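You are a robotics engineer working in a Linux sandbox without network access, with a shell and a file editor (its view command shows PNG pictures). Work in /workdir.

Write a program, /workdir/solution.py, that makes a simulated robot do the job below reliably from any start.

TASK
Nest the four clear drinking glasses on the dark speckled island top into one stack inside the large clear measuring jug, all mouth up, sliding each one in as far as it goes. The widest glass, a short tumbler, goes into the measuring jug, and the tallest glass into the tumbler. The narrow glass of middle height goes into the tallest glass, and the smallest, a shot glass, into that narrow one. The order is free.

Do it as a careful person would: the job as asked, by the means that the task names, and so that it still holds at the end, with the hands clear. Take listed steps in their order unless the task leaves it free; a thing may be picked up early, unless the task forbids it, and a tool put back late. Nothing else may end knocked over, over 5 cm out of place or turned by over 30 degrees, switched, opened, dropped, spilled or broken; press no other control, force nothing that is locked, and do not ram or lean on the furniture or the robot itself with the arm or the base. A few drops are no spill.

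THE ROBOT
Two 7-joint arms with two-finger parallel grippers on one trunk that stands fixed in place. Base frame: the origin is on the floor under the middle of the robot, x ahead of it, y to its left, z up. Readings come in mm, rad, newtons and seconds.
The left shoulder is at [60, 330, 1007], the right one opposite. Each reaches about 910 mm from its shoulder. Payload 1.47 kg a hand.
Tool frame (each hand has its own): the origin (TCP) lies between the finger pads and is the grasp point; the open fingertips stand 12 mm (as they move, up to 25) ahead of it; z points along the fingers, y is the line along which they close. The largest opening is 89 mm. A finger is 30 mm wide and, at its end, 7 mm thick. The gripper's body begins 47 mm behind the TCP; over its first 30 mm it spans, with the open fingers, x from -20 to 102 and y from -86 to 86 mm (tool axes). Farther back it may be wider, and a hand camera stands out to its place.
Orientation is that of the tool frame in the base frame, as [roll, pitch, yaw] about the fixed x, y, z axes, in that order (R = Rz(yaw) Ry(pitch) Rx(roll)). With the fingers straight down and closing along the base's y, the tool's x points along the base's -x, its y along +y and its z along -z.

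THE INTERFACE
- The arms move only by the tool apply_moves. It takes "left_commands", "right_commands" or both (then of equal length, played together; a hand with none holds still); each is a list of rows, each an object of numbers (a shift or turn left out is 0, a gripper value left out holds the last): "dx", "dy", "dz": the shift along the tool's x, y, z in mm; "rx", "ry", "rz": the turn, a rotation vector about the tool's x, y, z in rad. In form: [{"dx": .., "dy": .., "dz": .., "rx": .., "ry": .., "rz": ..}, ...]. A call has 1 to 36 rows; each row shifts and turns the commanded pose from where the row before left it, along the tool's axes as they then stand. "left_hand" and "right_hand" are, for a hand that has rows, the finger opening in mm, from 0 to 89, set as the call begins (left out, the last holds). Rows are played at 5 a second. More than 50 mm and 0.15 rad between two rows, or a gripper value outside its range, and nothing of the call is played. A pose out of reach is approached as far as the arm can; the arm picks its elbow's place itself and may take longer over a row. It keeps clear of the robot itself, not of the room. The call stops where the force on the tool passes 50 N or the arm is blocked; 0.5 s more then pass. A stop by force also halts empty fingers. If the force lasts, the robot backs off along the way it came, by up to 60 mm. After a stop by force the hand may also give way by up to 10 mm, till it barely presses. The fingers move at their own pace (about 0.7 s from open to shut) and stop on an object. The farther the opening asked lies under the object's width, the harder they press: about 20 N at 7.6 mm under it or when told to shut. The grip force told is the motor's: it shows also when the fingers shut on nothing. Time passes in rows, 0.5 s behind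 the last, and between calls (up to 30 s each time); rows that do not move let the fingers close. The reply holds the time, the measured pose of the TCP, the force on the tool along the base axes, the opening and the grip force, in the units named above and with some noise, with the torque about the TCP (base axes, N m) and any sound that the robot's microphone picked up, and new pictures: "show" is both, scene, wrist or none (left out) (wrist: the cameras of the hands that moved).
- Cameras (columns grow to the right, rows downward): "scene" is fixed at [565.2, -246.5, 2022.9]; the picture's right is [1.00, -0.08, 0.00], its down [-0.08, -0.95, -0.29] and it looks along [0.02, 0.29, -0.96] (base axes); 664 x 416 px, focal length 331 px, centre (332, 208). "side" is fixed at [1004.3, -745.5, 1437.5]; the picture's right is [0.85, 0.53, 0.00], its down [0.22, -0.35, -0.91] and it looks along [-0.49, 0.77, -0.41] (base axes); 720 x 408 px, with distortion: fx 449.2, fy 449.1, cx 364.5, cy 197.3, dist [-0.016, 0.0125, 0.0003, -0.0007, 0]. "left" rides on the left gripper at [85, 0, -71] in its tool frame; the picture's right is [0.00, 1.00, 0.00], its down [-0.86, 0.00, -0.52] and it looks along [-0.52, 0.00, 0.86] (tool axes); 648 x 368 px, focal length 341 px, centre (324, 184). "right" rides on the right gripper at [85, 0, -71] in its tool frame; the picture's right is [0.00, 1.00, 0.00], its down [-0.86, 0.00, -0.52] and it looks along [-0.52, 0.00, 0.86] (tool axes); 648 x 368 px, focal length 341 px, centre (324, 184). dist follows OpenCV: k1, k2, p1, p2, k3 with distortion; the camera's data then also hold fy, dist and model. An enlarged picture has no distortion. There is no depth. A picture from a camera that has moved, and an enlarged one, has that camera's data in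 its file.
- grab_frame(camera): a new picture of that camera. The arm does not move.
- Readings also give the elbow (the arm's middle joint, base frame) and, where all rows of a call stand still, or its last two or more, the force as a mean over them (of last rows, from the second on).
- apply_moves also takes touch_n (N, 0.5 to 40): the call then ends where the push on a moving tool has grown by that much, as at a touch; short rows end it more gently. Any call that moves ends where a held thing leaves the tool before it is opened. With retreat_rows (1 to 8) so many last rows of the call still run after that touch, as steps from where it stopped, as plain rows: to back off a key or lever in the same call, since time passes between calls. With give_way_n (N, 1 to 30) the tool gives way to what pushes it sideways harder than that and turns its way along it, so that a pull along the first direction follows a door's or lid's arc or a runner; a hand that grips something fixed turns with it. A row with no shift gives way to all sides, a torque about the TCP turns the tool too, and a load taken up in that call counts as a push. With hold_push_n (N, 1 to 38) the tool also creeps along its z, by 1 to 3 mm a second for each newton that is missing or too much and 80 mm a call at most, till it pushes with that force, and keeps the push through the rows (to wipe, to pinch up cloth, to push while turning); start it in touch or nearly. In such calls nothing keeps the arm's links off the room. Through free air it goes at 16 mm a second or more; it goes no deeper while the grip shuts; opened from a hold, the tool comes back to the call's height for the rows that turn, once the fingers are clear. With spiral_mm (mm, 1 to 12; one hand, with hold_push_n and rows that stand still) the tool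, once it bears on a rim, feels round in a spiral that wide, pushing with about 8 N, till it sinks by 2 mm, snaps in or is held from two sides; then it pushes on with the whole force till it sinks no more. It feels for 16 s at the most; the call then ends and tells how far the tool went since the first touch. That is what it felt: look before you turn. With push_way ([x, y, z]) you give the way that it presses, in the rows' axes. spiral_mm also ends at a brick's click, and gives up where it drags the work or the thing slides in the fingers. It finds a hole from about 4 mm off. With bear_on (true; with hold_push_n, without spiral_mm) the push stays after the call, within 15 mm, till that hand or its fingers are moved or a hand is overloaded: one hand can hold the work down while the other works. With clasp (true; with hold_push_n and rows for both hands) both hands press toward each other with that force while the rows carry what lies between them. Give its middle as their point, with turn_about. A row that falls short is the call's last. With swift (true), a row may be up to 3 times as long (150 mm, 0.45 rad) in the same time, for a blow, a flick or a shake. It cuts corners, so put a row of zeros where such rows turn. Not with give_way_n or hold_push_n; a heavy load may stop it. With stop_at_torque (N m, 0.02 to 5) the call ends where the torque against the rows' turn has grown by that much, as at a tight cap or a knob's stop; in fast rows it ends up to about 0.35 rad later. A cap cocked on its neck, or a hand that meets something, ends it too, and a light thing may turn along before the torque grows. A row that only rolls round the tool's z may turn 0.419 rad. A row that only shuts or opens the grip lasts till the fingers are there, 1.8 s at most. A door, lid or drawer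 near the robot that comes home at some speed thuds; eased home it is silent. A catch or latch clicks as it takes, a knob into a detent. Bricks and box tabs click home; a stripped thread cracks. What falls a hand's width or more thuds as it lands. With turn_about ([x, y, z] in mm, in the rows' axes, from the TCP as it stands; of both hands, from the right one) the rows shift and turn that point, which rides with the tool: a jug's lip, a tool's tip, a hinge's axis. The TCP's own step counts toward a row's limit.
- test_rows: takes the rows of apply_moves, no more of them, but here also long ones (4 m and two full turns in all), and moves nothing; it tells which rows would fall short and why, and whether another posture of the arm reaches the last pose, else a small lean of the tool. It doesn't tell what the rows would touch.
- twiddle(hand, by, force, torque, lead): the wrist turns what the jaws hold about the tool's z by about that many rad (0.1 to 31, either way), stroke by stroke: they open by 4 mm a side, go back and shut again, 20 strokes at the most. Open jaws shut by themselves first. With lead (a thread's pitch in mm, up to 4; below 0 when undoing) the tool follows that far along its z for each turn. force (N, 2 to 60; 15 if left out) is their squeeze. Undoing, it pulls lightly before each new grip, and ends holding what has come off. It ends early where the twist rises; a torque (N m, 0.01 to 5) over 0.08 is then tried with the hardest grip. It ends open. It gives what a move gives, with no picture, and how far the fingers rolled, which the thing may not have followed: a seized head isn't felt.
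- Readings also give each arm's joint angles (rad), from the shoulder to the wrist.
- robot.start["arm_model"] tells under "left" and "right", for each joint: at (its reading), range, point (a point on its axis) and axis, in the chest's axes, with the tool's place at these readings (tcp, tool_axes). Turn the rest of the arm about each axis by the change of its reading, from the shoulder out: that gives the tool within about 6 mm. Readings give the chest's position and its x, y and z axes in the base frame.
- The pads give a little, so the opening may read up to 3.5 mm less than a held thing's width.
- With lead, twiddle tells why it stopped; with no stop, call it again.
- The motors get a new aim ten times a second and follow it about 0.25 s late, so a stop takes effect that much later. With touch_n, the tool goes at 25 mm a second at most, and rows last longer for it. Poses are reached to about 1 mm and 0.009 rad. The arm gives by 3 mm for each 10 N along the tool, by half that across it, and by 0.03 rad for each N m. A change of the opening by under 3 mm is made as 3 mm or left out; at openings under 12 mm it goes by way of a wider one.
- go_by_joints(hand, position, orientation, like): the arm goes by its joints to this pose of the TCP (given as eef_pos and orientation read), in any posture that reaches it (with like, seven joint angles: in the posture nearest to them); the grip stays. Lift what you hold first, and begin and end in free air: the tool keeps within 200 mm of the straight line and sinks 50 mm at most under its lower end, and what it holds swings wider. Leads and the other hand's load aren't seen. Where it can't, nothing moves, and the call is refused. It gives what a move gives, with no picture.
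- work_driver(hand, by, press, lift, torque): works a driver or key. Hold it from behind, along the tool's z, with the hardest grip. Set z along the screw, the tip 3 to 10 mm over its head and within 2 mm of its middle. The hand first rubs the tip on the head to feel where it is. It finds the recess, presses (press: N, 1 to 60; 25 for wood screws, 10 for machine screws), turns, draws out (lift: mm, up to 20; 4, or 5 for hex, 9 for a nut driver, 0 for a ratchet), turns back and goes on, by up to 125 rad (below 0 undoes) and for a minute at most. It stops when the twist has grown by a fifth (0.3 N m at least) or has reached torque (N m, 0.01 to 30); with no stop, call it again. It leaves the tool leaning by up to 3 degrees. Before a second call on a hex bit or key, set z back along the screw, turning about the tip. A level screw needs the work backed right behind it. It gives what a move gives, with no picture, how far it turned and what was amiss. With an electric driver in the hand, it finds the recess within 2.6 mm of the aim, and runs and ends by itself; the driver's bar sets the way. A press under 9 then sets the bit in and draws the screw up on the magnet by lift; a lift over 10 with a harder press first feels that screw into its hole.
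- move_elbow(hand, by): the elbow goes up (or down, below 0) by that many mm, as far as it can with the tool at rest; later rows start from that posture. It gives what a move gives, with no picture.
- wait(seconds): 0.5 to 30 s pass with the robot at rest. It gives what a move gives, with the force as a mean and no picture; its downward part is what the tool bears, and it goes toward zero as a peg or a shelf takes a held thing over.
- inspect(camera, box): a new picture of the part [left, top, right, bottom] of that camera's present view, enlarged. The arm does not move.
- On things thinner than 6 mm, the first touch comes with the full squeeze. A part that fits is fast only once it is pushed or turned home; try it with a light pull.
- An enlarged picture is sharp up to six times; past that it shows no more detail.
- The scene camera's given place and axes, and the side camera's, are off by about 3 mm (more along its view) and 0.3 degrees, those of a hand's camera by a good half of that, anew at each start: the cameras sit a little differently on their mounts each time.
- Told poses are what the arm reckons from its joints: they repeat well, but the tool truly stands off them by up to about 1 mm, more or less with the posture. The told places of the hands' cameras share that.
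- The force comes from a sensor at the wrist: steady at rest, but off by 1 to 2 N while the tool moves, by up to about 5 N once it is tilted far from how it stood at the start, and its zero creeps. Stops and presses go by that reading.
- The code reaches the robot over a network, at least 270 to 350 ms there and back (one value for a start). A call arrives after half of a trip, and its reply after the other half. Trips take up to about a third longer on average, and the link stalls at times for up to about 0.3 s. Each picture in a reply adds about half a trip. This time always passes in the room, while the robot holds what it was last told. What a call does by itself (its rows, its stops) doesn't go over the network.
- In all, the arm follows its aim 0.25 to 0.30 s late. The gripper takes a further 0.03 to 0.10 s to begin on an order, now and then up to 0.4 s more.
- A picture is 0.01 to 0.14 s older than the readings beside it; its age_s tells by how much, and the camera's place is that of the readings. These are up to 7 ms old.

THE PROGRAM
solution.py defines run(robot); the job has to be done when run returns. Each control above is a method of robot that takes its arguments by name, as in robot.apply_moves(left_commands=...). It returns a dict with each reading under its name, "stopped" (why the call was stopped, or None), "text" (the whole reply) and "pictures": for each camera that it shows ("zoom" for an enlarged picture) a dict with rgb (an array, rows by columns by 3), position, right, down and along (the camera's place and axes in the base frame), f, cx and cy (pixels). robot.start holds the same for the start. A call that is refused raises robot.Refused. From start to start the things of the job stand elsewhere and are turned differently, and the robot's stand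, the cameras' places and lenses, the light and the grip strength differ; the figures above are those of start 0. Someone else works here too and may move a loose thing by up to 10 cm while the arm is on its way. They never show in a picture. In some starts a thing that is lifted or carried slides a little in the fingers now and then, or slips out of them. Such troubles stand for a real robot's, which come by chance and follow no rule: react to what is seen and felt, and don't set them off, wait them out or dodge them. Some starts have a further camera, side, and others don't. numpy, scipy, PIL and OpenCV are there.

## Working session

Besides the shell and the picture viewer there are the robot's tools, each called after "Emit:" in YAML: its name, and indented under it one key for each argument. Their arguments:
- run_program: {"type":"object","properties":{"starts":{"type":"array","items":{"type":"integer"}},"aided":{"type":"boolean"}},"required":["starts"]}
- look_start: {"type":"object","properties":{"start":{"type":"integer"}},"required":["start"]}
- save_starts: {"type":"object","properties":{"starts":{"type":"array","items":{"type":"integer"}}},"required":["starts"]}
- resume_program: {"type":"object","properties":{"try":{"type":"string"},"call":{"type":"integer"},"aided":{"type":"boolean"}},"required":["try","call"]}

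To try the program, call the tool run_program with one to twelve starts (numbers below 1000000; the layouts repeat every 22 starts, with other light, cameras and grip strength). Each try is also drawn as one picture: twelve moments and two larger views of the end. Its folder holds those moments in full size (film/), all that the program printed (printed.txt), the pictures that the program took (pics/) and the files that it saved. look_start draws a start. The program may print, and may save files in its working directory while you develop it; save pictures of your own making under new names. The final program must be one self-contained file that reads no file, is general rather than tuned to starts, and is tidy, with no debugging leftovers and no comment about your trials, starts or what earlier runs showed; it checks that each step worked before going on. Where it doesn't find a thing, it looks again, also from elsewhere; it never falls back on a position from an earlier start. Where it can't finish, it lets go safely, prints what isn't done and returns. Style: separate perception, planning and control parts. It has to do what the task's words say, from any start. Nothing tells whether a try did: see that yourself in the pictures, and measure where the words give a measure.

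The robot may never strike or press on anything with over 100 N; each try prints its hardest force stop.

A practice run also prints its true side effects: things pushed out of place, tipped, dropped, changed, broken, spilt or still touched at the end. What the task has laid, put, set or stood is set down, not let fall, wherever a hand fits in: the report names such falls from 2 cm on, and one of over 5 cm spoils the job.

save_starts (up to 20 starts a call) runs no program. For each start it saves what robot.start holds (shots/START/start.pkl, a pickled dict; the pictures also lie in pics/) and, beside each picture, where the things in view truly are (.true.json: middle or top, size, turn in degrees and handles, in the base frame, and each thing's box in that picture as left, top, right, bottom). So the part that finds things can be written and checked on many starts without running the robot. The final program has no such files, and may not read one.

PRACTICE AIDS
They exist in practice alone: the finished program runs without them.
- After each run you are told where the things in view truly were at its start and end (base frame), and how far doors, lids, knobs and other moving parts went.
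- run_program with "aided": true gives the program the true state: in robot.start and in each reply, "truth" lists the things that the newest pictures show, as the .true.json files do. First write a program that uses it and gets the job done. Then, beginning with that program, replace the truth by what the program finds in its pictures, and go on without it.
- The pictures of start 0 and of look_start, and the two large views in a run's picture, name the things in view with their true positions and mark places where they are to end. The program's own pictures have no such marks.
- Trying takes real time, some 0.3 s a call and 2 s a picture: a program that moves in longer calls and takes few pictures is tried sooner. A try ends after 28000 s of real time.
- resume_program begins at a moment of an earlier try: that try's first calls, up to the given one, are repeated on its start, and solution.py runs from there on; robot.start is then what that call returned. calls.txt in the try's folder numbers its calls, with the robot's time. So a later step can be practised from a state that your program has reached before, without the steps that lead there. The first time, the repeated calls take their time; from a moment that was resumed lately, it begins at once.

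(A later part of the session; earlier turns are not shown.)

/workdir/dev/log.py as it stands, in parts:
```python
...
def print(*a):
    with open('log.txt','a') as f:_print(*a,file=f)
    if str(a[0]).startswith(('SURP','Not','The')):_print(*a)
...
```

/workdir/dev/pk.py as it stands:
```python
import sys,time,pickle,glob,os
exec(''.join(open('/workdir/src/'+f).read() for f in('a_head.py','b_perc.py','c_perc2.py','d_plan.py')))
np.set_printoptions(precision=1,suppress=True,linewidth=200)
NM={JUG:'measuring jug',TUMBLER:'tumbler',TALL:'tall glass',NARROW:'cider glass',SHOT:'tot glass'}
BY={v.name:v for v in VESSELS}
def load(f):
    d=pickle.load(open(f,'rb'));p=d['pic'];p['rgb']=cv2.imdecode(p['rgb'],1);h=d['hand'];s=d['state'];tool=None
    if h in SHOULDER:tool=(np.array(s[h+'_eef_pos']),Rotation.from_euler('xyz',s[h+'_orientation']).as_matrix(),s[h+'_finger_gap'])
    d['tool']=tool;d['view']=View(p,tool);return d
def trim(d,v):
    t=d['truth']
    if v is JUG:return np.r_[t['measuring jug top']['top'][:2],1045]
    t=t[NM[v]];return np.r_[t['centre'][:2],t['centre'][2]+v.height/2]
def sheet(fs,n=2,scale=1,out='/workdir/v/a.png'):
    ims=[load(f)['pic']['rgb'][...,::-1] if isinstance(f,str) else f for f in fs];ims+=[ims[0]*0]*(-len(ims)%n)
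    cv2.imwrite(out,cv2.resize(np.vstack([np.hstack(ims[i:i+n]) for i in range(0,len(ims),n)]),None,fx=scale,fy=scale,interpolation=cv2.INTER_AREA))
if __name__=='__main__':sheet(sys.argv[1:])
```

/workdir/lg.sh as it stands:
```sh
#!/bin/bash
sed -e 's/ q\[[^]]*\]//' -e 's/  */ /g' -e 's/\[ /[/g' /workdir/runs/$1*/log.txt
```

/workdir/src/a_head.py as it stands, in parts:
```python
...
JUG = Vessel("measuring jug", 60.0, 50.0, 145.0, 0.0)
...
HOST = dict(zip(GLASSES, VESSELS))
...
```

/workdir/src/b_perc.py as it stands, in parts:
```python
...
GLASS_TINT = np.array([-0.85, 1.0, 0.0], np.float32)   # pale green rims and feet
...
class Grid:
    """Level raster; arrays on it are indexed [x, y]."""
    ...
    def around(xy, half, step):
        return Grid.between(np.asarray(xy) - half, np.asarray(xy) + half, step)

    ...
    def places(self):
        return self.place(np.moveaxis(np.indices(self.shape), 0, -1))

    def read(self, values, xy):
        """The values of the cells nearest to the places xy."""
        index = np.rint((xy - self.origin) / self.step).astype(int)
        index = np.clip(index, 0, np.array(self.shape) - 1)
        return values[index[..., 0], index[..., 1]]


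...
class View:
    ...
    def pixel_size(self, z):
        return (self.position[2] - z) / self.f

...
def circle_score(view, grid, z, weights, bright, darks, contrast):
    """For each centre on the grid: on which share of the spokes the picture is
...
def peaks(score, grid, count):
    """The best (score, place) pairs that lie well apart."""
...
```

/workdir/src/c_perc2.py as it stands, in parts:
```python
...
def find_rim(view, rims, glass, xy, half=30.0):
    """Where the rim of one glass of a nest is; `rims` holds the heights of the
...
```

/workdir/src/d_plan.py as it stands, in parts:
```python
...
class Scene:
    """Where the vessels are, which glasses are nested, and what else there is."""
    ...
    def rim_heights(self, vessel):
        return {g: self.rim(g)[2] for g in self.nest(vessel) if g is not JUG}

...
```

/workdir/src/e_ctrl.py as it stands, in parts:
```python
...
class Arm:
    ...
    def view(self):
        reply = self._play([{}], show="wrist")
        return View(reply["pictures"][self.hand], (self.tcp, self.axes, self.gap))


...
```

```bash
cd /workdir && ./lg.sh 014_start4 | cut -c1-200 | sed -n 28,62p; echo ======; ./lg.sh 014_start7 | cut -c1-200 | grep -E "MOVE|HELD|STOP|short" | sed -n 20,75p; cat runs/014_start4/printed.txt
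```

```text
MOVE left shot glass L46 s0 sk0,0 c58 $12 cpu 9
 28 t 58.6 use/park r [319.6 -549.4 1260.3] gap 88.8/0 F[0.8 0.4 1.1]
 29 t 60.8 take/set_gap l [320.6 548.9 1259.9] gap 70.7/0 F[-0.5 0. -1. ]
 30 t 65.0 swing/go l [597.2 -68.5 1165.2] gap 70.7/0 F[-0.2 2.7 -0.3]
 31 t 67.0 travel/go l [714.3 -158.9 1108.2] gap 70.7/0 F[-0.6 1.9 -0.3]
 32 t 71.0 travel/feel l [715.6 -157.5 1032.2] gap 70.7/0 F[-0.3 2.2 -0.3]
 33 t 72.0 take/view l [715.6 -157.5 1032.1] gap 70.7/0 F[-0.1 2.2 -0.2]
 find_rim [735.2 -171.2 982.1] true [736. -173. 975.5] err [-0.8 1.8 6.6]
 34 t 74.9 take/feel l [731.8 -169.7 990.5] gap 70.7/0 F[-0.2 2.3 0. ]
 35 t 76.5 take/set_gap l [731.8 -169.7 990.9] gap 45.5/28 F[-0.3 2.3 -0.1] HELD [0.2 -0.9 0.4] tilt 0
 36 t 78.5 take/go l [729.1 -167.2 1006.7] gap 0.0/23 F[-0.2 2. -0.3] HELD [3.2 -0.5 -15.4] tilt 0 STOP stopped in row 4 (left hand): the held thing left the tool; the commanded pose is now the measur
SURPRISE stopped in row 4 (left hand): the held thing left the tool; the commanded pose is now the measured one
 37 t 79.5 cheat_recover/view l [729.1 -167.4 1006.4] gap 0.0/23 F[-0.4 2.3 -0.5] HELD [3.1 -0.4 -15.1] tilt 0
 38 t 81.6 cheat_recover/withdraw l [728.6 -167.4 1121.3] gap 0.0/23 F[-0.4 2.2 -0.4] HELD [3.5 -0.1 -130. ] tilt 0
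 39 t 83.8 cheat_recover/withdraw l [609.2 -77.3 1164.8] gap 0.0/23 F[0.2 1.9 -0.7] HELD [153.1 -1.1 -173.5] tilt 0
 40 t 85.4 swing/go l [610.8 -81.3 1261.1] gap 0.0/23 F[-0.4 2.1 -0.2] HELD [149.4 1. -269.8] tilt 0
 41 t 86.4 cheat_recover/view l [610.8 -81.3 1261. ] gap 0.0/23 F[-0.3 2.1 -0.3] HELD [149.4 1. -269.7] tilt 0
 42 t 88.7 cheat_recover/park l [319.7 548.8 1259.8] gap 0.0/23 F[-0.6 -0.1 -0.5] HELD [-148.2 -821. -268.5] tilt 0
 43 t 88.7 <module>/cheat_recover s
MOVE left shot glass L43 s0 sk0,0 c58 $12 cpu 10
 44 t 92.2 take/set_gap l [321. 548.8 1259.7] gap 71.0/0 F[-0.4 0. -0.9]
 45 t 96.5 swing/go l [596.6 -66.8 1165.7] gap 71.0/0 F[0.1 2.6 -0.3]
 46 t 99.0 travel/go l [715.2 -157.4 1107.7] gap 71.0/0 F[0.2 2.2 0. ]
 47 t103.8 travel/feel l [716.2 -157.6 1031.5] gap 71.0/0 F[-0.2 2. -0.2] [shot glass now [679 -103 938 0 0]]
 48 t104.8 take/view l [716.2 -157.6 1031.5] gap 71.0/0 F[-0.3 2.1 -0.1]
 find_rim None true [679. -103. 975.5] err None
 49 t106.6 co/withdraw l [716. -158. 1132.2] gap 71.0/0 F[-0.1 1.7 -0.3]
 50 t108.9 co/withdraw l [596. -66.9 1166.3] gap 71.0/0 F[-0.3 2.3 -0.3]
MOVE left shot glass L22 s0 sk0,0 c68 $10 cpu 11
 51 t111.3 take/set_gap l [596.1 -67.4 1166. ] gap 71.0/0 F[-0.3 2.1 -0.2]
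 52 t112.9 swing/go l [541.6 -6.7 1166.7] gap 71.0/0 F[-0.1 1.4 -0.4]
 53 t115.5 travel/go l [664.8 -93.2 1098.8] gap 71.0/0 F[0.4 1. 0.1]
 54 t119.9 travel/feel l [663.9 -93.5 1030.7] gap 71.0/0 F[0.3 1.3 0. ]
 55 t120.9 take/view l [664. -93.3 1030.9] gap 71.0/0 F[0.4 1.1 0. ]
 find_rim [680.1 -102.1 982.5] true [679. -103. 975.5] err [1.1 0.9 7. ]
======
 83 t193.2 take/go l [684.2 478.1 1041.2] gap 53.6/28 F[0. -0.2 -1.9] HELD [-0.2 0. 0.2] tilt 0
 84 t194.9 travel/go l [684.1 478.3 1148.6] gap 53.6/28 F[0.3 -0.2 -2.2] HELD [-1.1 -0.2 -0.2] tilt 1
 85 t199.8 travel/go l [465.7 -6.3 1183.9] gap 53.6/27 F[-0.4 0.2 -2.4] HELD [-0.2 0.2 0.5] tilt 1
 86 t200.8 nest/view l [465.4 -6.3 1184.2] gap 53.6/27 F[-0.5 -0.2 -1.9] HELD [0. 0.4 0.2] tilt 1
 87 t202.8 nest/go l [509.5 -41.1 1175.5] gap 53.6/27 F[-0.5 -0.1 -2.3] HELD [-0.6 0.9 -0.1] tilt 1
 88 t207.8 nest/feel l [508.5 -39.3 1073.4] gap 53.6/27 F[0.3 -0.2 -2.1] HELD [-0.8 -0.4 0. ] tilt 1
 89 t210.3 nest/feel l [508.9 -40.4 1063.4] gap 53.6/27 F[0.4 -0.6 -1.7] HELD [-0.4 0.1 0. ] tilt 0 STOP touch
short 17.200000000000045
MOVE right shot glass L10 s0 sk0,0 c28 $10 cpu 15
105 t242.0 take/set_gap r [542.5 69.4 989.3] gap 46.8/28 F[-0.5 0.2 0.5] HELD [-0.9 0.3 0.5] tilt 0
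106 t243.6 take/go r [539.2 69.2 1004.4] gap 46.8/28 F[0.2 0.3 -0.8] HELD [-1.1 -0.5 0.4] tilt 1
107 t245.7 travel/go r [539. 68.9 1149.8] gap 46.8/28 F[0.2 0.5 -1.2] HELD [-0.8 -0.4 0. ] tilt 0
108 t248.5 travel/go r [461.9 -73.4 1150. ] gap 46.8/28 F[-0.1 0.2 -0.8] HELD [-0.5 0. -0.2] tilt 0
109 t249.6 nest/view r [462. -73.5 1149.9] gap 46.8/28 F[0. 0.1 -0.8] HELD [-0.5 0.2 -0.1] tilt 0
110 t252.3 nest/go r [509.4 -43.6 1138.8] gap 46.8/28 F[-0.2 0.1 -0.7] HELD [-0.8 0.5 0. ] tilt 0
111 t255.8 nest/feel r [508.9 -43.8 1078.6] gap 46.8/28 F[0.1 0.4 -0.7] HELD [-0.8 -0.5 0.2] tilt 0
112 t258.1 nest/feel r [509.2 -43.7 1070.1] gap 46.8/28 F[0.1 0.5 0.4] HELD [-0.6 0.5 -0.3] tilt 0 STOP touch
short 18.699999999999818
115 t262.2 seat/set_gap r [509.3 -43.6 1068.1] gap 46.8/18 F[-0.1 -0.2 0.5] HELD [-0.7 0.4 1.7] tilt 0
116 t263.5 seat/set_gap r [509.3 -43.6 1068.1] gap 46.8/28 F[-0.2 0.1 0.4] HELD [-0.7 0.4 1.7] tilt 0
117 t265.4 nest/seat r [509.2 -43.6 1076.9] gap 46.8/28 F[-0.1 0.1 -0.6] HELD [-0.7 0.4 1.9] tilt 0
118 t266.9 nest/seat r [508.7 -43.2 1077.1] gap 46.4/26 F[-0.1 0.2 -1. ] HELD [-0.8 -0.4 1.7] tilt 0
119 t269.1 seat/feel r [509. -43.3 1065.9] gap 46.4/26 F[-0.4 -0.2 2.4] HELD [-1. -0.2 1.9] tilt 0
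MOVE right tumbler L37 s0 sk0,0 c96 $14 cpu 16
134 t297.0 take/set_gap r [524.4 294.7 1015.5] gap 69.1/28 F[-0.7 0.1 0.7] HELD [0.9 0.1 -0.5] tilt 0
135 t298.5 take/go r [522.7 293.4 1029.3] gap 69.1/28 F[-0.2 0.3 -1.6] HELD [1. 0.5 -0.3] tilt 0
136 t300.6 travel/go r [522.5 294. 1163.7] gap 69.1/27 F[-0.2 0.2 -1.3] HELD [0.6 -0. 0.3] tilt 0
137 t304.2 travel/go r [699.7 -28.2 1178.7] gap 69.1/28 F[-0.3 0.3 -1.8] HELD [0.7 0.1 -0.7] tilt 0
138 t305.3 nest/view r [699.9 -28.5 1178.2] gap 69.1/28 F[0. 0. -1.8] HELD [0.7 0.5 -0.2] tilt 0
139 t307.1 nest/go r [735.3 -12.3 1167.3] gap 69.1/28 F[-0.1 0.1 -2. ] HELD [1.1 0. -0.3] tilt 0
140 t312.9 nest/feel r [750.7 -4.5 1046.5] gap 69.1/28 F[0. 0.1 -1.7] HELD [0.8 0.4 -0.5] tilt 0
141 t316.5 nest/feel r [751. -4.2 1026.6] gap 69.1/28 F[-0.1 0.5 0.9] HELD [0.4 0.2 -0.6] tilt 0 STOP touch
short 7.399999999999864
MOVE left tall glass L43 s0 sk0,0 c127 $12 cpu 16
156 t349.5 take/set_gap l [508.2 -39.6 1046.8] gap 61.6/28 F[-0.3 0.5 -0.5] HELD [-0.7 -0.1 0.5] tilt 0
157 t351.2 take/go l [505.5 -37.3 1062.6] gap 61.6/28 F[0.3 0.3 -5.6] HELD [-0.7 -0.5 0.7] tilt 0
158 t353.4 travel/go l [505.5 -37.6 1207.6] gap 61.6/27 F[0.4 -0.1 -5.5] HELD [-0.9 -0.3 0.7] tilt 0
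159 t355.9 travel/go l [701.1 19.2 1208.7] gap 61.6/28 F[0.2 0.4 -5.4] HELD [-0.3 0.6 -4.4] tilt 1
160 t356.9 nest/view l [701.3 19.3 1208.4] gap 61.6/28 F[0.6 0. -5.8] HELD [-0.5 0.4 -4.1] tilt 1
161 t358.1 cheat_recover/view l [701.3 19.3 1208.4] gap 61.6/27 F[0.4 0.2 -5.5] HELD [-0.5 0.4 -4.1] tilt 1
162 t360.9 travel/go l [507.4 -38.9 1208.8] gap 61.6/28 F[0.2 0. -5.8] HELD [-0.2 0.7 -4.5] tilt 1
163 t367.8 travel/feel l [508. -39.5 1062.1] gap 61.6/28 F[0.3 0. -5.6] HELD [0.3 0.6 -4.8] tilt 1
164 t370.4 stand/feel l [508.4 -39.9 1051.9] gap 61.6/28 F[1.3 -0.3 -2.9] HELD [-0.2 0.7 -4.6] tilt 1 STOP touch
SURPRISE stopped in row 4 (left hand): the held thing left the tool; the commanded pose is now the measured one
SURPRISE stopped in row 6 (right hand): the held thing left the tool; the commanded pose is now the measured one
```

```bash
cd /workdir && ls runs/01[24]_start*/p*_{take,nest,check_placed}.pkl | wc -l; cat > dev/ls.py <<'E'
exec(open('/workdir/dev/pk.py').read().split("if __name__")[0])
for f in sorted(sum([glob.glob(a) for a in sys.argv[1:]],[])):
    d=pickle.load(open(f,'rb'))
    print(f[5:],d['grip'],[n[:3] for n in d['nested'] or []])
E
python dev/ls.py 'runs/014_start[125]/p*_take.pkl' 'runs/014_start[125]/p*_nest.pkl' 'runs/014_start[125]/p*_check_placed.pkl'
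```

```text
109
014_start1/p033_take.pkl ('left', 'tumbler', np.float64(43.0), 0) []
014_start1/p039_nest.pkl ('left', 'tumbler', np.float64(43.0), 0) []
014_start1/p045_check_placed.pkl ('left', 'tumbler', np.float64(43.0), 0) ['tum']
014_start1/p053_take.pkl ('right', 'tall glass', np.float64(58.0), 0) ['tum']
014_start1/p059_nest.pkl ('right', 'tall glass', np.float64(58.0), 0) ['tum']
014_start1/p065_check_placed.pkl ('right', 'tall glass', np.float64(58.0), 0) ['tum', 'tal']
014_start1/p073_take.pkl ('left', 'narrow glass', np.float64(52.0), 0) ['tum', 'tal']
014_start1/p079_nest.pkl ('left', 'narrow glass', np.float64(52.0), 0) ['tum', 'tal']
014_start1/p088_check_placed.pkl ('left', 'narrow glass', np.float64(52.0), 0) ['tum', 'nar', 'tal']
014_start1/p096_take.pkl ('right', 'shot glass', np.float64(58.0), 0) ['tum', 'nar', 'tal']
014_start1/p102_nest.pkl ('right', 'shot glass', np.float64(58.0), 0) ['tum', 'nar', 'tal']
014_start1/p111_check_placed.pkl ('right', 'shot glass', np.float64(58.0), 0) ['sho', 'tum', 'nar', 'tal']
014_start2/p029_take.pkl ('left', 'tumbler', np.float64(40.0), 0) []
014_start2/p035_nest.pkl ('left', 'tumbler', np.float64(40.0), 0) []
014_start2/p041_check_placed.pkl ('left', 'tumbler', np.float64(40.0), 0) ['tum']
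014_start2/p049_take.pkl ('right', 'tall glass', np.float64(52.0), 0) ['tum']
014_start2/p055_nest.pkl ('right', 'tall glass', np.float64(52.0), 0) ['tum']
014_start2/p061_check_placed.pkl ('right', 'tall glass', np.float64(52.0), 0) ['tal', 'tum']
014_start2/p069_take.pkl ('left', 'narrow glass', np.float64(46.0), 0) ['tal', 'tum']
014_start2/p075_nest.pkl ('left', 'narrow glass', np.float64(46.0), 0) ['tal', 'tum']
014_start2/p084_check_placed.pkl ('left', 'narrow glass', np.float64(46.0), 0) ['nar', 'tal', 'tum']
014_start2/p092_take.pkl ('right', 'shot glass', np.float64(52.0), 0) ['nar', 'tal', 'tum']
014_start2/p098_nest.pkl ('right', 'shot glass', np.float64(52.0), 0) ['nar', 'tal', 'tum']
014_start2/p114_check_placed.pkl ('right', 'shot glass', np.float64(52.0), 0) ['nar', 'tal', 'tum', 'sho']
014_start5/p029_take.pkl ('right', 'measuring jug', np.float64(40.0), 1) []
014_start5/p037_check_placed.pkl ('right', 'measuring jug', np.float64(40.0), 1) []
014_start5/p044_take.pkl ('right', 'shot glass', np.float64(52.0), 0) []
014_start5/p054_check_placed.pkl ('right', 'shot glass', np.float64(52.0), 0) []
014_start5/p060_take.pkl ('right', 'measuring jug', np.float64(37.0), -1) []
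014_start5/p068_check_placed.pkl ('right', 'measuring jug', np.float64(37.0), -1) []
014_start5/p076_take.pkl ('left', 'shot glass', np.float64(10.0), 0) []
014_start5/p083_nest.pkl ('left', 'shot glass', np.float64(10.0), 0) []
014_start5/p099_check_placed.pkl ('left', 'shot glass', np.float64(10.0), 0) ['sho']
014_start5/p107_take.pkl ('right', 'tumbler', np.float64(31.0), 0) ['sho']
014_start5/p113_nest.pkl ('right', 'tumbler', np.float64(31.0), 0) ['sho']
014_start5/p119_check_placed.pkl ('right', 'tumbler', np.float64(31.0), 0) ['tum', 'sho']
014_start5/p126_take.pkl ('right', 'tall glass', np.float64(34.0), 0) ['tum', 'sho']
014_start5/p132_nest.pkl ('right', 'tall glass', np.float64(34.0), 0) ['tum', 'sho']
014_start5/p138_check_placed.pkl ('right', 'tall glass', np.float64(34.0), 0) ['tum', 'sho', 'tal']
014_start5/p145_take.pkl ('right', 'narrow glass', np.float64(55.0), 0) ['tum', 'sho', 'tal']
014_start5/p151_nest.pkl ('right', 'narrow glass', np.float64(55.0), 0) ['tum', 'sho', 'tal']
014_start5/p160_check_placed.pkl ('right', 'narrow glass', np.float64(55.0), 0) ['tum', 'nar', 'sho', 'tal']
```

```bash
cd /workdir; python dev/pk.py runs/014_start1/p{039_nest,059_nest,079_nest,088_check_placed,102_nest,111_check_placed}.pkl
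```

```text
(no output)
```

View /workdir/v/a.png

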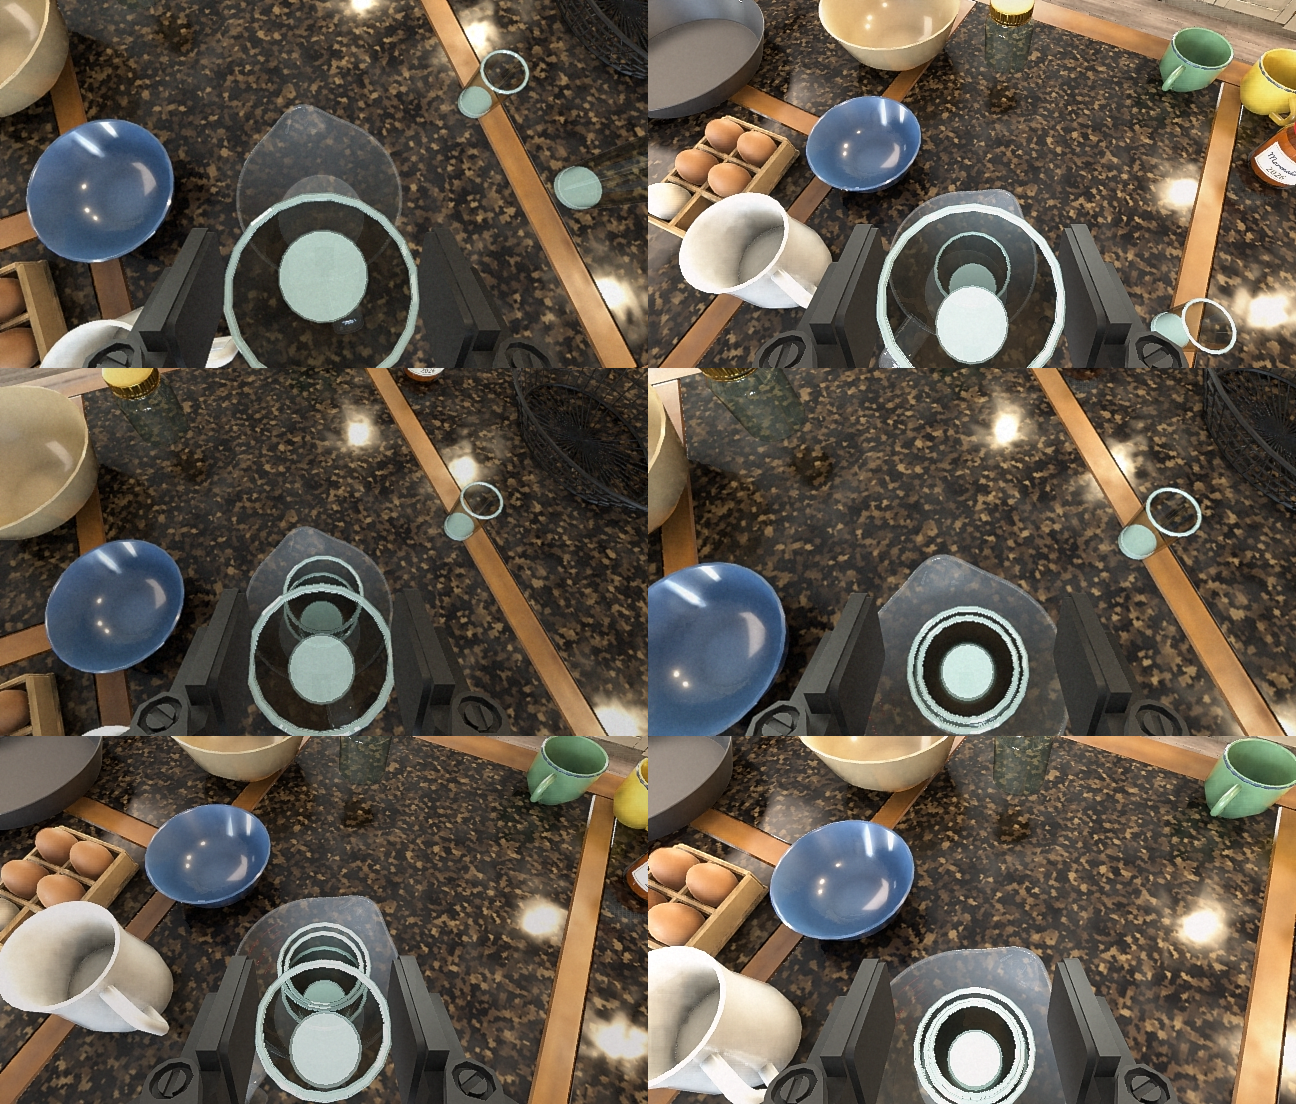

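```bash
cd /workdir && cat > dev/t8.py <<'E'
exec(open('/workdir/dev/pk.py').read().split("if __name__")[0])
def edge_score(view,grid,z,radius,way):
    blur=max(view.pixel_size(z),grid.step)
    return circle_score(view,grid,z-1,GLASS_TINT,radius-way*1.3,[radius+way*(0.8+1.2*blur)],14.0)
def find2(view,rims,xy,half=20.):
    grid=Grid.around(xy,half,0.7)
    top=max(rims.values());collar=next(g for g,z in rims.items() if z>top-25);inner=list(rims)[-1]
    a=edge_score(view,grid,rims[collar],collar.radius-0.2,1);b=edge_score(view,grid,rims[inner],inner.radius-3.2,-1)
    s=np.sqrt(a*(b if inner is collar else ndimage.maximum_filter(b,5)))
    sc,p=peaks(cv2.GaussianBlur(s,(0,0),1.2),grid,1)[0]
    return p,grid.read(a,p),grid.read(ndimage.maximum_filter(b,5),p),collar
for f in sorted(glob.glob('runs/01[24]_start*/p*.pkl')):
    kind=f.split('_',2)[2][:-4]
    if kind not in('take','nest','check_placed'):continue
    d=load(f);v=BY[d['grip'][1]]
    if kind=='nest':v=HOST[v]
    if v is JUG:continue
    sc=Scene({BY[k]:p for k,p in d['places'].items()},0,None,frozenset(BY[n] for n in d['nested']))
    rims=sc.rim_heights(v)
    p,a,b,c=find2(d['view'],rims,sc.places[v]);t=trim(d,v)
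    o=find_rim(d['view'],rims,v,sc.places[v],20.)
    print(f[9:-4].ljust(28),d['hand'][0],v.name[:4],len(rims),'err',p-t[:2],'%.2f %.2f'%(a,b),'dz %.0f'%(t[2]-rims[v]),'old',None if o is None else o-t)
E
python dev/t8.py
```

```text
start9/p052_take             r shot 1 err [-1.7  0.4] 1.00 0.83 dz 0 old [-1.3  0.4 -2.2]
start9/p064_check_placed     r shot 1 err [-0.1  0.6] 1.00 1.00 dz 0 old [-0.   0.9 -1.8]
start9/p092_take             l shot 1 err [-0.4  1. ] 0.99 0.81 dz 0 old [ 1.6 -0.4  4.6]
start9/p101_nest             l narr 1 err [0.3 0.1] 1.00 1.00 dz 0 old [ 0.2 -0.2  4.8]
start9/p103_nest             l narr 1 err [-0.4 -0.4] 0.71 0.45 dz 0 old [ 1.1 -0.3  6.5]
start9/p108_check_placed     l shot 2 err [-1.2 -0.3] 0.97 0.77 dz 0 old [ 0.9 -0.3  4.9]
start9/p117_take             r tumb 1 err [-0.3 -0. ] 1.00 1.00 dz 0 old [-1.  -0.4 -2.3]
start9/p134_check_placed     r tumb 1 err [-0.6  0.9] 1.00 0.88 dz 0 old [-1.2  0.5 -1.8]
start9/p142_take             r tall 1 err [-1.3  0.6] 1.00 1.00 dz 0 old [-1.3  0.4 -1.8]
start9/p150_nest             r tumb 1 err [-2.5  1. ] 0.89 1.00 dz 0 old [-2.1  0.8 -0.4]
start9/p152_nest             r tumb 1 err [-1.8  0.3] 0.65 0.58 dz 0 old [-1.6  0.6 -0.2]
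start9/p158_check_placed     r tall 2 err [-0.  1.] 0.87 0.87 dz 0 old [-0.4  0.7 -1.6]
start9/p166_take             r narr 2 err [-0.3  0.2] 1.00 0.98 dz 0 old [ 0.   0.5 -7.1]
start9/p174_nest             r tall 2 err [-1.8  1. ] 0.68 0.72 dz 0 old [-1.1  1.4 -1.2]
start9/p176_nest             r tall 2 err [0.3 1. ] 0.45 0.28 dz 0 old None
start9/p181_check_placed     r narr 4 err [-1.3  0.5] 1.00 1.00 dz -2 old [ -0.5   0.6 -17.2]
start0/p030_take             r narr 1 err [-2.1 -1. ] 1.00 0.83 dz 0 old [-2.3 -1.7  1.3]
start0/p036_nest             r tall 1 err [-2.3  0.2] 0.91 0.71 dz 0 old [-3.4  0.1  2.3]
start0/p052_check_placed     r narr 2 err [-2.2 -0.4] 1.00 1.00 dz 3 old [-2.3  0.2  0.3]
start0/p059_take             r shot 1 err [-2.1 -0.1] 1.00 0.78 dz 0 old [-3.4 -0.5  3.4]
start1/p033_take             l tumb 1 err [0.3 1.8] 1.00 1.00 dz 0 old [0.6 1.6 0.8]
start1/p045_check_placed     l tumb 1 err [-0.4  1.8] 1.00 1.00 dz 0 old [-0.2  1.9  0.7]
start1/p053_take             r tall 1 err [-0.1 -0.9] 0.95 0.85 dz 0 old [-0.7 -0.8  1.7]
start1/p059_nest             r tumb 1 err [-0.4 -1.1] 0.78 0.77 dz 0 old [-1.1 -1.2  2.3]
start1/p065_check_placed     r tall 2 err [-0.7 -1.7] 0.86 0.86 dz 0 old [-1.  -1.8  2.6]
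start1/p073_take             l narr 1 err [-0.7  1.7] 1.00 0.87 dz 0 old [-0.8  1.5  1.7]
start1/p079_nest             l tall 2 err [-0.4  1.7] 0.73 0.73 dz 0 old [-1.   1.8  2.3]
start1/p088_check_placed     l narr 3 err [0.3 1.8] 1.00 1.00 dz 2 old [ 0.1  1.6 -0.6]
start1/p096_take             r shot 1 err [ 0.1 -0.4] 0.99 0.78 dz 0 old [-0.9 -0.9  2.2]
start1/p102_nest             r narr 3 err [-0.4 -1.1] 0.75 0.62 dz 2 old [-0.8 -1.5  1.8]
start1/p111_check_placed     r shot 4 err [-0.4 -1.5] 0.93 0.94 dz -0 old [-0.7 -1.7  8.5]
start14/p027_take            r tumb 1 err [ 0.1 -0.3] 1.00 0.83 dz 0 old [ 1.4 -0.5  2.6]
start14/p041_check_placed    r tumb 1 err [-13.6  15.9] 0.21 0.25 dz 41 old None
start14/p050_take            r tall 1 err [66.  36.2] 0.21 0.33 dz -42 old None
start14/p059_take            r tall 1 err [ 9.4 20.6] 0.21 0.28 dz -42 old None
start2/p029_take             l tumb 1 err [ 1.8 -1.2] 1.00 1.00 dz 0 old [ 1.5 -0.9 -2.3]
start2/p041_check_placed     l tumb 1 err [ 1.6 -0.9] 1.00 1.00 dz 0 old [ 0.9 -0.5 -2.7]
start2/p049_take             r tall 1 err [ 1.4 -0.2] 1.00 0.98 dz 0 old [ 1.2 -0.2  0.9]
start2/p055_nest             r tumb 1 err [0.3 0.3] 0.60 0.78 dz 0 old [0.6 0.5 0.6]
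start2/p061_check_placed     r tall 2 err [1.1 0.4] 1.00 0.96 dz 0 old [0.5 0.3 1.9]
start2/p069_take             l narr 1 err [ 1.5 -0.5] 1.00 1.00 dz 0 old [ 2.  -0.3 -1.5]
start2/p075_nest             l tall 2 err [ 0.3 -1.1] 0.75 0.73 dz 0 old [ 0.4 -0.9 -0.5]
start2/p084_check_placed     l narr 3 err [ 1.7 -1.1] 1.00 1.00 dz 1 old [ 1.5 -0.6 -3.2]
start2/p092_take             r shot 1 err [1.6 0. ] 1.00 0.82 dz 0 old [1.  0.1 1.1]
start2/p098_nest             r narr 3 err [1.  0.3] 0.89 0.72 dz 1 old [-3.1 -1.9 12.3]
start2/p114_check_placed     r shot 4 err [ 1.1 -0.1] 1.00 1.00 dz -2 old [ 0.8 -0.4  7.1]
start4/p033_take             l shot 1 err [-0.2  1.4] 0.99 1.00 dz 0 old [-0.8  1.8  6.6]
start4/p048_take             l shot 1 err [ 60.8 -75.3] 0.03 0.14 dz 0 old None
start4/p055_take             l shot 1 err [-0.4  2.4] 0.90 0.77 dz 0 old [1.1 0.9 7. ]
start4/p062_nest             l narr 1 err [-0.4  1. ] 0.96 1.00 dz 0 old [-0.6  1.   6.3]
start4/p071_check_placed     l shot 2 err [-1.5  0.3] 0.94 0.77 dz 0 old [ 4.3  2.7 17.4]
start4/p078_take             l narr 2 err [-2.1  1. ] 0.98 1.00 dz 0 old [-2.5  0.6 -3.4]
start4/p084_nest             l tall 1 err [0.3 1. ] 0.84 1.00 dz 0 old [-0.4  1.5  6.6]
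start4/p107_check_placed     l narr 3 err [-0.7  2.6] 0.89 0.80 dz 2 old [-2.   4.9 -7.3]
start4/p115_take             r tumb 1 err [ 2.4 -1.1] 1.00 0.86 dz 0 old [ 2.3 -1.  -0.5]
start5/p044_take             r shot 1 err [-1.3  1.4] 1.00 0.82 dz 0 old [-1.8  1.2  1. ]
start5/p054_check_placed     r shot 1 err [-1.2  1.3] 1.00 1.00 dz 0 old [-1.4  1.3  0.2]
start5/p076_take             l shot 1 err [0.3 0.3] 0.97 0.83 dz 0 old [-0.2  0.7 -1.3]
start5/p083_nest             l narr 1 err [-0.9 -0.3] 1.00 1.00 dz 0 old [-0.6  0.1 -0.9]
start5/p099_check_placed     l shot 2 err [-0.3 -0.1] 1.00 0.78 dz 0 old [ 7.6  1.9 12.2]
start5/p107_take             r tumb 1 err [-2.2  1. ] 1.00 1.00 dz 0 old [-2.   0.7 -0.1]
start5/p119_check_placed     r tumb 1 err [-1.8  1.5] 1.00 0.89 dz 0 old [-1.6  1.3  0.3]
start5/p126_take             r tall 1 err [-1.9  1.6] 1.00 1.00 dz 0 old [-1.6  1.7  0.2]
start5/p132_nest             r tumb 1 err [-1.8  1.7] 0.80 0.91 dz 0 old [-2.1  1.7  1.7]
start5/p138_check_placed     r tall 2 err [-0.8  1.4] 1.00 1.00 dz 1 old [-0.8  1.6  0.2]
start5/p145_take             r narr 2 err [-1.9  0. ] 1.00 0.80 dz 0 old [-2.1  0.2 -1.9]
start5/p151_nest             r tall 2 err [-0.4  1.7] 0.65 0.74 dz 1 old [-1.1  1.8  0.4]
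start5/p160_check_placed     r narr 4 err [-0.2  1.8] 1.00 1.00 dz -4 old [  1.7   2.3 -13.7]
start7/p048_take             r shot 1 err [-0.2 -0.9] 0.94 0.81 dz 0 old [-0.  -1.  -0.4]
start7/p058_check_placed     r shot 1 err [ 0.4 -0.9] 1.00 0.97 dz 0 old [ 0.  -0.6  0.4]
start7/p080_take             l narr 1 err [ 0.9 -1.5] 0.99 0.86 dz 0 old [ 2.  -1.7  2.8]
start7/p086_nest             l tall 1 err [-0.2 -2.3] 1.00 1.00 dz 0 old [-0.1 -2.2  2.7]
start7/p095_check_placed     l narr 2 err [ 0.1 -1.4] 0.93 0.76 dz 3 old [ 0.4 -1.8  1.1]
start7/p103_take             r shot 1 err [-0.4  0.3] 0.99 0.81 dz 0 old [-0.4  0.2 -0.6]
start7/p109_nest             r narr 2 err [-0.4 -0.4] 1.00 1.00 dz 3 old [-0.7 -0.4 -3.1]
start7/p125_check_placed     r shot 3 err [-0.3 -0.5] 1.00 0.80 dz 2 old [-0.8 -0.4 -0.6]
start7/p132_take             r tumb 1 err [ 1.1 -0. ] 1.00 1.00 dz 0 old [ 0.6 -0.1 -1.2]
start7/p146_check_placed     r tumb 1 err [-8.9  6.7] 0.38 0.31 dz 43 old None
start7/p154_take             l tall 3 err [ 0.1 -1.4] 1.00 1.00 dz 0 old [-0.3 -1.4  4.2]
start7/p160_nest             l tumb 1 err [-112.   -44.4] 0.26 0.14 dz -18 old None
start8/p033_take             l narr 1 err [ 0.4 -0.6] 1.00 0.85 dz 0 old [ 1.4 -0.5  2.9]
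start8/p039_nest             l tall 1 err [-0.5 -0.7] 1.00 1.00 dz 0 old [-0.3 -0.9  3.2]
start8/p055_check_placed     l narr 2 err [-1.1 -0.3] 0.99 0.83 dz 3 old [-0.7 -1.   1.9]
start8/p063_take             r shot 1 err [ 1.9 -2.2] 0.90 0.80 dz 0 old [ 3.6 -1.6  3.9]
start8/p069_nest             r narr 2 err [ 3.8 -1.1] 1.00 1.00 dz 3 old [ 3.  -0.9  1.1]
start8/p078_check_placed     r shot 3 err [ 2.3 -1.7] 0.97 0.84 dz 4 old [ 3.9 -0.1  4.3]
start8/p085_take             r tumb 1 err [ 2.2 -1.4] 0.98 1.00 dz 0 old [ 1.3 -1.8  4.5]
start8/p099_check_placed     r tumb 1 err [ 1.7 10.4] 0.37 0.28 dz 42 old None
start8/p108_take             r tall 3 err [69638.1  4874.5] 0.25 0.27 dz -60942 old None
```

```bash
cd /workdir && sed -e 's/  */ /g' -e 's/\[ /[/g' -e 's/ F\[[^]]*\]//' -e 's/HELD.*tilt.//' runs/014_start0/log.txt | cut -c1-160 | sed -n '24,80p' | grep -v -E "set_gap|seat"; python - <<'E'
import pickle
d=pickle.load(open('/workdir/shots/0/start.pkl','rb'))
for j in d['arm_model']['right']['joints'] if 'joints' in d['arm_model']['right'] else [d['arm_model']['right']]:print(j)
E
```

```text
 24 t 47.2 swing/go r [705.9 -95.4 1260.6] gap 88.8/0 q[0.1 0.3 0.3 1.2 -0.1 0.9 0.1]
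 25 t 49.1 look_at/view r [705.9 -95.4 1260.6] gap 88.8/0 q[0.1 0.3 0.3 1.2 -0.1 0.9 0.1]
MOVE right narrow glass L61 s0 sk0,0 c30 $17 cpu 12
 27 t 62.9 swing/go r [460.4 249.9 1163.2] gap 76.8/0 q[0.5 0.2 0.4 1.8 -0.4 0.1 0.3]
 28 t 65.6 travel/go r [541.8 374.4 1105.3] gap 76.8/0 q[0.8 0.8 0.3 1. -0.5 0.3 0.3]
 29 t 69.0 travel/feel r [542.6 374.4 1062.8] gap 76.8/0 q[0.8 0.9 0.2 1.1 -0.5 0.2 0.3]
 30 t 70.1 take/view r [542.6 374.4 1063. ] gap 76.8/0 q[0.8 0.9 0.2 1.1 -0.5 0.2 0.3]
 find_rim [562.7 402.3 1011.3] true [565. 404. 1010.] err [-2.3 -1.7 1.3]
 31 t 73.4 take/feel r [561.2 398.1 1025.3] gap 76.8/0 q[0.8 1.1 0.3 0.8 -0.5 0.2 0.3]
 33 t 76.7 take/go r [559.2 395.1 1039.1] gap 53.7/19 q[0.8 1. 0.3 0.8 -0.5 0.3 0.2] 1
 34 t 78.3 travel/go r [558.8 394.4 1105.5] gap 53.7/20 q[0.9 1.1 0.3 0.6 -0.4 0.4 0.2] 1
 35 t 84.8 travel/go r [558.2 -320.9 1185.2] gap 53.7/20 q[-0.1 -0.5 0.1 2.5 0.2 0.2 -0.2] 1
 36 t 85.8 nest/view r [558.2 -320.8 1185.3] gap 53.7/20 q[-0.1 -0.5 0.1 2.5 0.2 0.2 -0.2] 1
 find_rim [622.6 -319.9 1042.3] true [626. -320. 1040.] err [-3.4 0.1 2.3]
 find_held_rim None true [565. -320. 1170.] err None
 37 t 87.9 nest/go r [618.9 -320.6 1175.4] gap 53.7/20 q[-0.1 -0.3 0.2 2.3 0.2 0.1 -0.2] 1
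 38 t 93.1 nest/feel r [619.7 -321.3 1072.6] gap 53.7/20 q[0.1 -0.2 -0.1 2.5 0.2 -0.2 -0.2] 1
 39 t 95.5 nest/feel r [619.6 -320.7 1064.8] gap 53.7/20 q[0.2 -0.1 -0.1 2.5 0.2 -0.3 -0.2] 1 STOP touch
short 18.5
 51 t115.0 check_placed/go r [619.6 -323. 1109.3] gap 63.3/0 q[1.1 -0.5 -1.1 2.4 -0.3 -0. -0.2]
 52 t116.0 check_placed/view r [619.7 -323.2 1109.2] gap 63.3/0 q[1.1 -0.5 -1.1 2.4 -0.3 -0. -0.2]
 find_rim [623.7 -319.8 1034.3] true [626. -320. 1034.] err [-2.3 0.2 0.3]
 53 t117.5 co/withdraw r [620. -323.3 1165.3] gap 63.3/0 q[1.1 -0.5 -1. 2.3 -0.3 0.2 -0.2]
 54 t118.5 co/withdraw r [620. -323.1 1164.9] gap 63.3/0 q[1.1 -0.5 -1. 2.3 -0.3 0.2 -0.2]
MOVE right shot glass L61 s0 sk0,0 c35 $13 cpu 14
 56 t123.7 swing/go r [731.5 -136.1 1163.3] gap 71.1/0 q[2.7 -0.2 -2.4 1.8 -0.6 0.1 0.5]
 57 t126.4 travel/go r [876.4 -95.4 1105.1] gap 71.1/0 q[3. -0.9 -2.4 1. -1.1 0.4 0.5]
 58 t131.2 travel/feel r [874.9 -95. 1028.7] gap 71.1/0 q[3. -1. -2.4 1.1 -1.3 0.3 0.7]
 59 t132.3 take/view r [874.9 -94.9 1028.7] gap 71.1/0 q[3. -1. -2.4 1.1 -1.3 0.3 0.7]
 find_rim [907.6 -86.5 978.9] true [911. -86. 975.5] err [-3.4 -0.5 3.4]
 60 t135.5 take/feel r [902.2 -88.4 987.6] gap 71.1/0 q[3.1 -1.2 -2.3 0.8 -1.3 0.3 0.7]
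 62 t138.8 take/go r [899.9 -89.4 1002.9] gap 47.7/20 q[3. -1.2 -2.3 0.8 -1.3 0.4 0.7] 0
 63 t140.9 travel/go r [899. -88.2 1108.9] gap 47.7/20 q[3.1 -1.3 -1.5 0.6 -1.8 0.8 0.4] 0
SURPRISE the right hand fell short
 64 t142.0 cheat_recover/view r [899. -89.2 1109.1] gap 47.7/20 q[3.1 -1.3 -1.5 0.6 -1.8 0.8 0.4] 0
 65 t143.3 travel/go r [897.5 -90. 1117.1] gap 47.7/20 q[3.1 -1.3 -1.5 0.6 -1.8 0.8 0.4] 0
{'at': [1.02259, -0.2529, -0.35168, 1.49313, -0.09198, 1.8874, -2.48971], 'range': [[-3.05433, 3.05433], [-2.02458, 2.05949], [-3.05433, 3.05433], [-0.05236, 3.15905], [-3.05433, 3.05433], [-1.65806, 3.10669], [-3.05433, 3.05433]], 'point': [[60.0, -330.0, 0.0], [60.0, -330.0, 0.0], [21.8, -392.5, 283.7], [62.1, -361.2, 296.0], [306.1, -183.4, 475.3], [306.1, -183.4, 475.3], [366.4, -137.5, 378.2]], 'axis': [[0.0, 0.0, 1.0], [-0.8534, 0.5212, 0.0], [-0.1304, -0.2135, 0.9682], [-0.6273, 0.774, 0.0862], [0.7553, 0.5778, 0.3093], [-0.6073, 0.7945, -0.0012], [-0.001, -0.0022, -1.0]], 'slides': [False, False, False, False, False, False, False], 'tcp': [366.3, -137.8, 228.4], 'tool_axes': [[-1.0, -0.0006, 0.001], [-0.0007, 1.0, -0.0022], [-0.001, -0.0022, -1.0]]}
```

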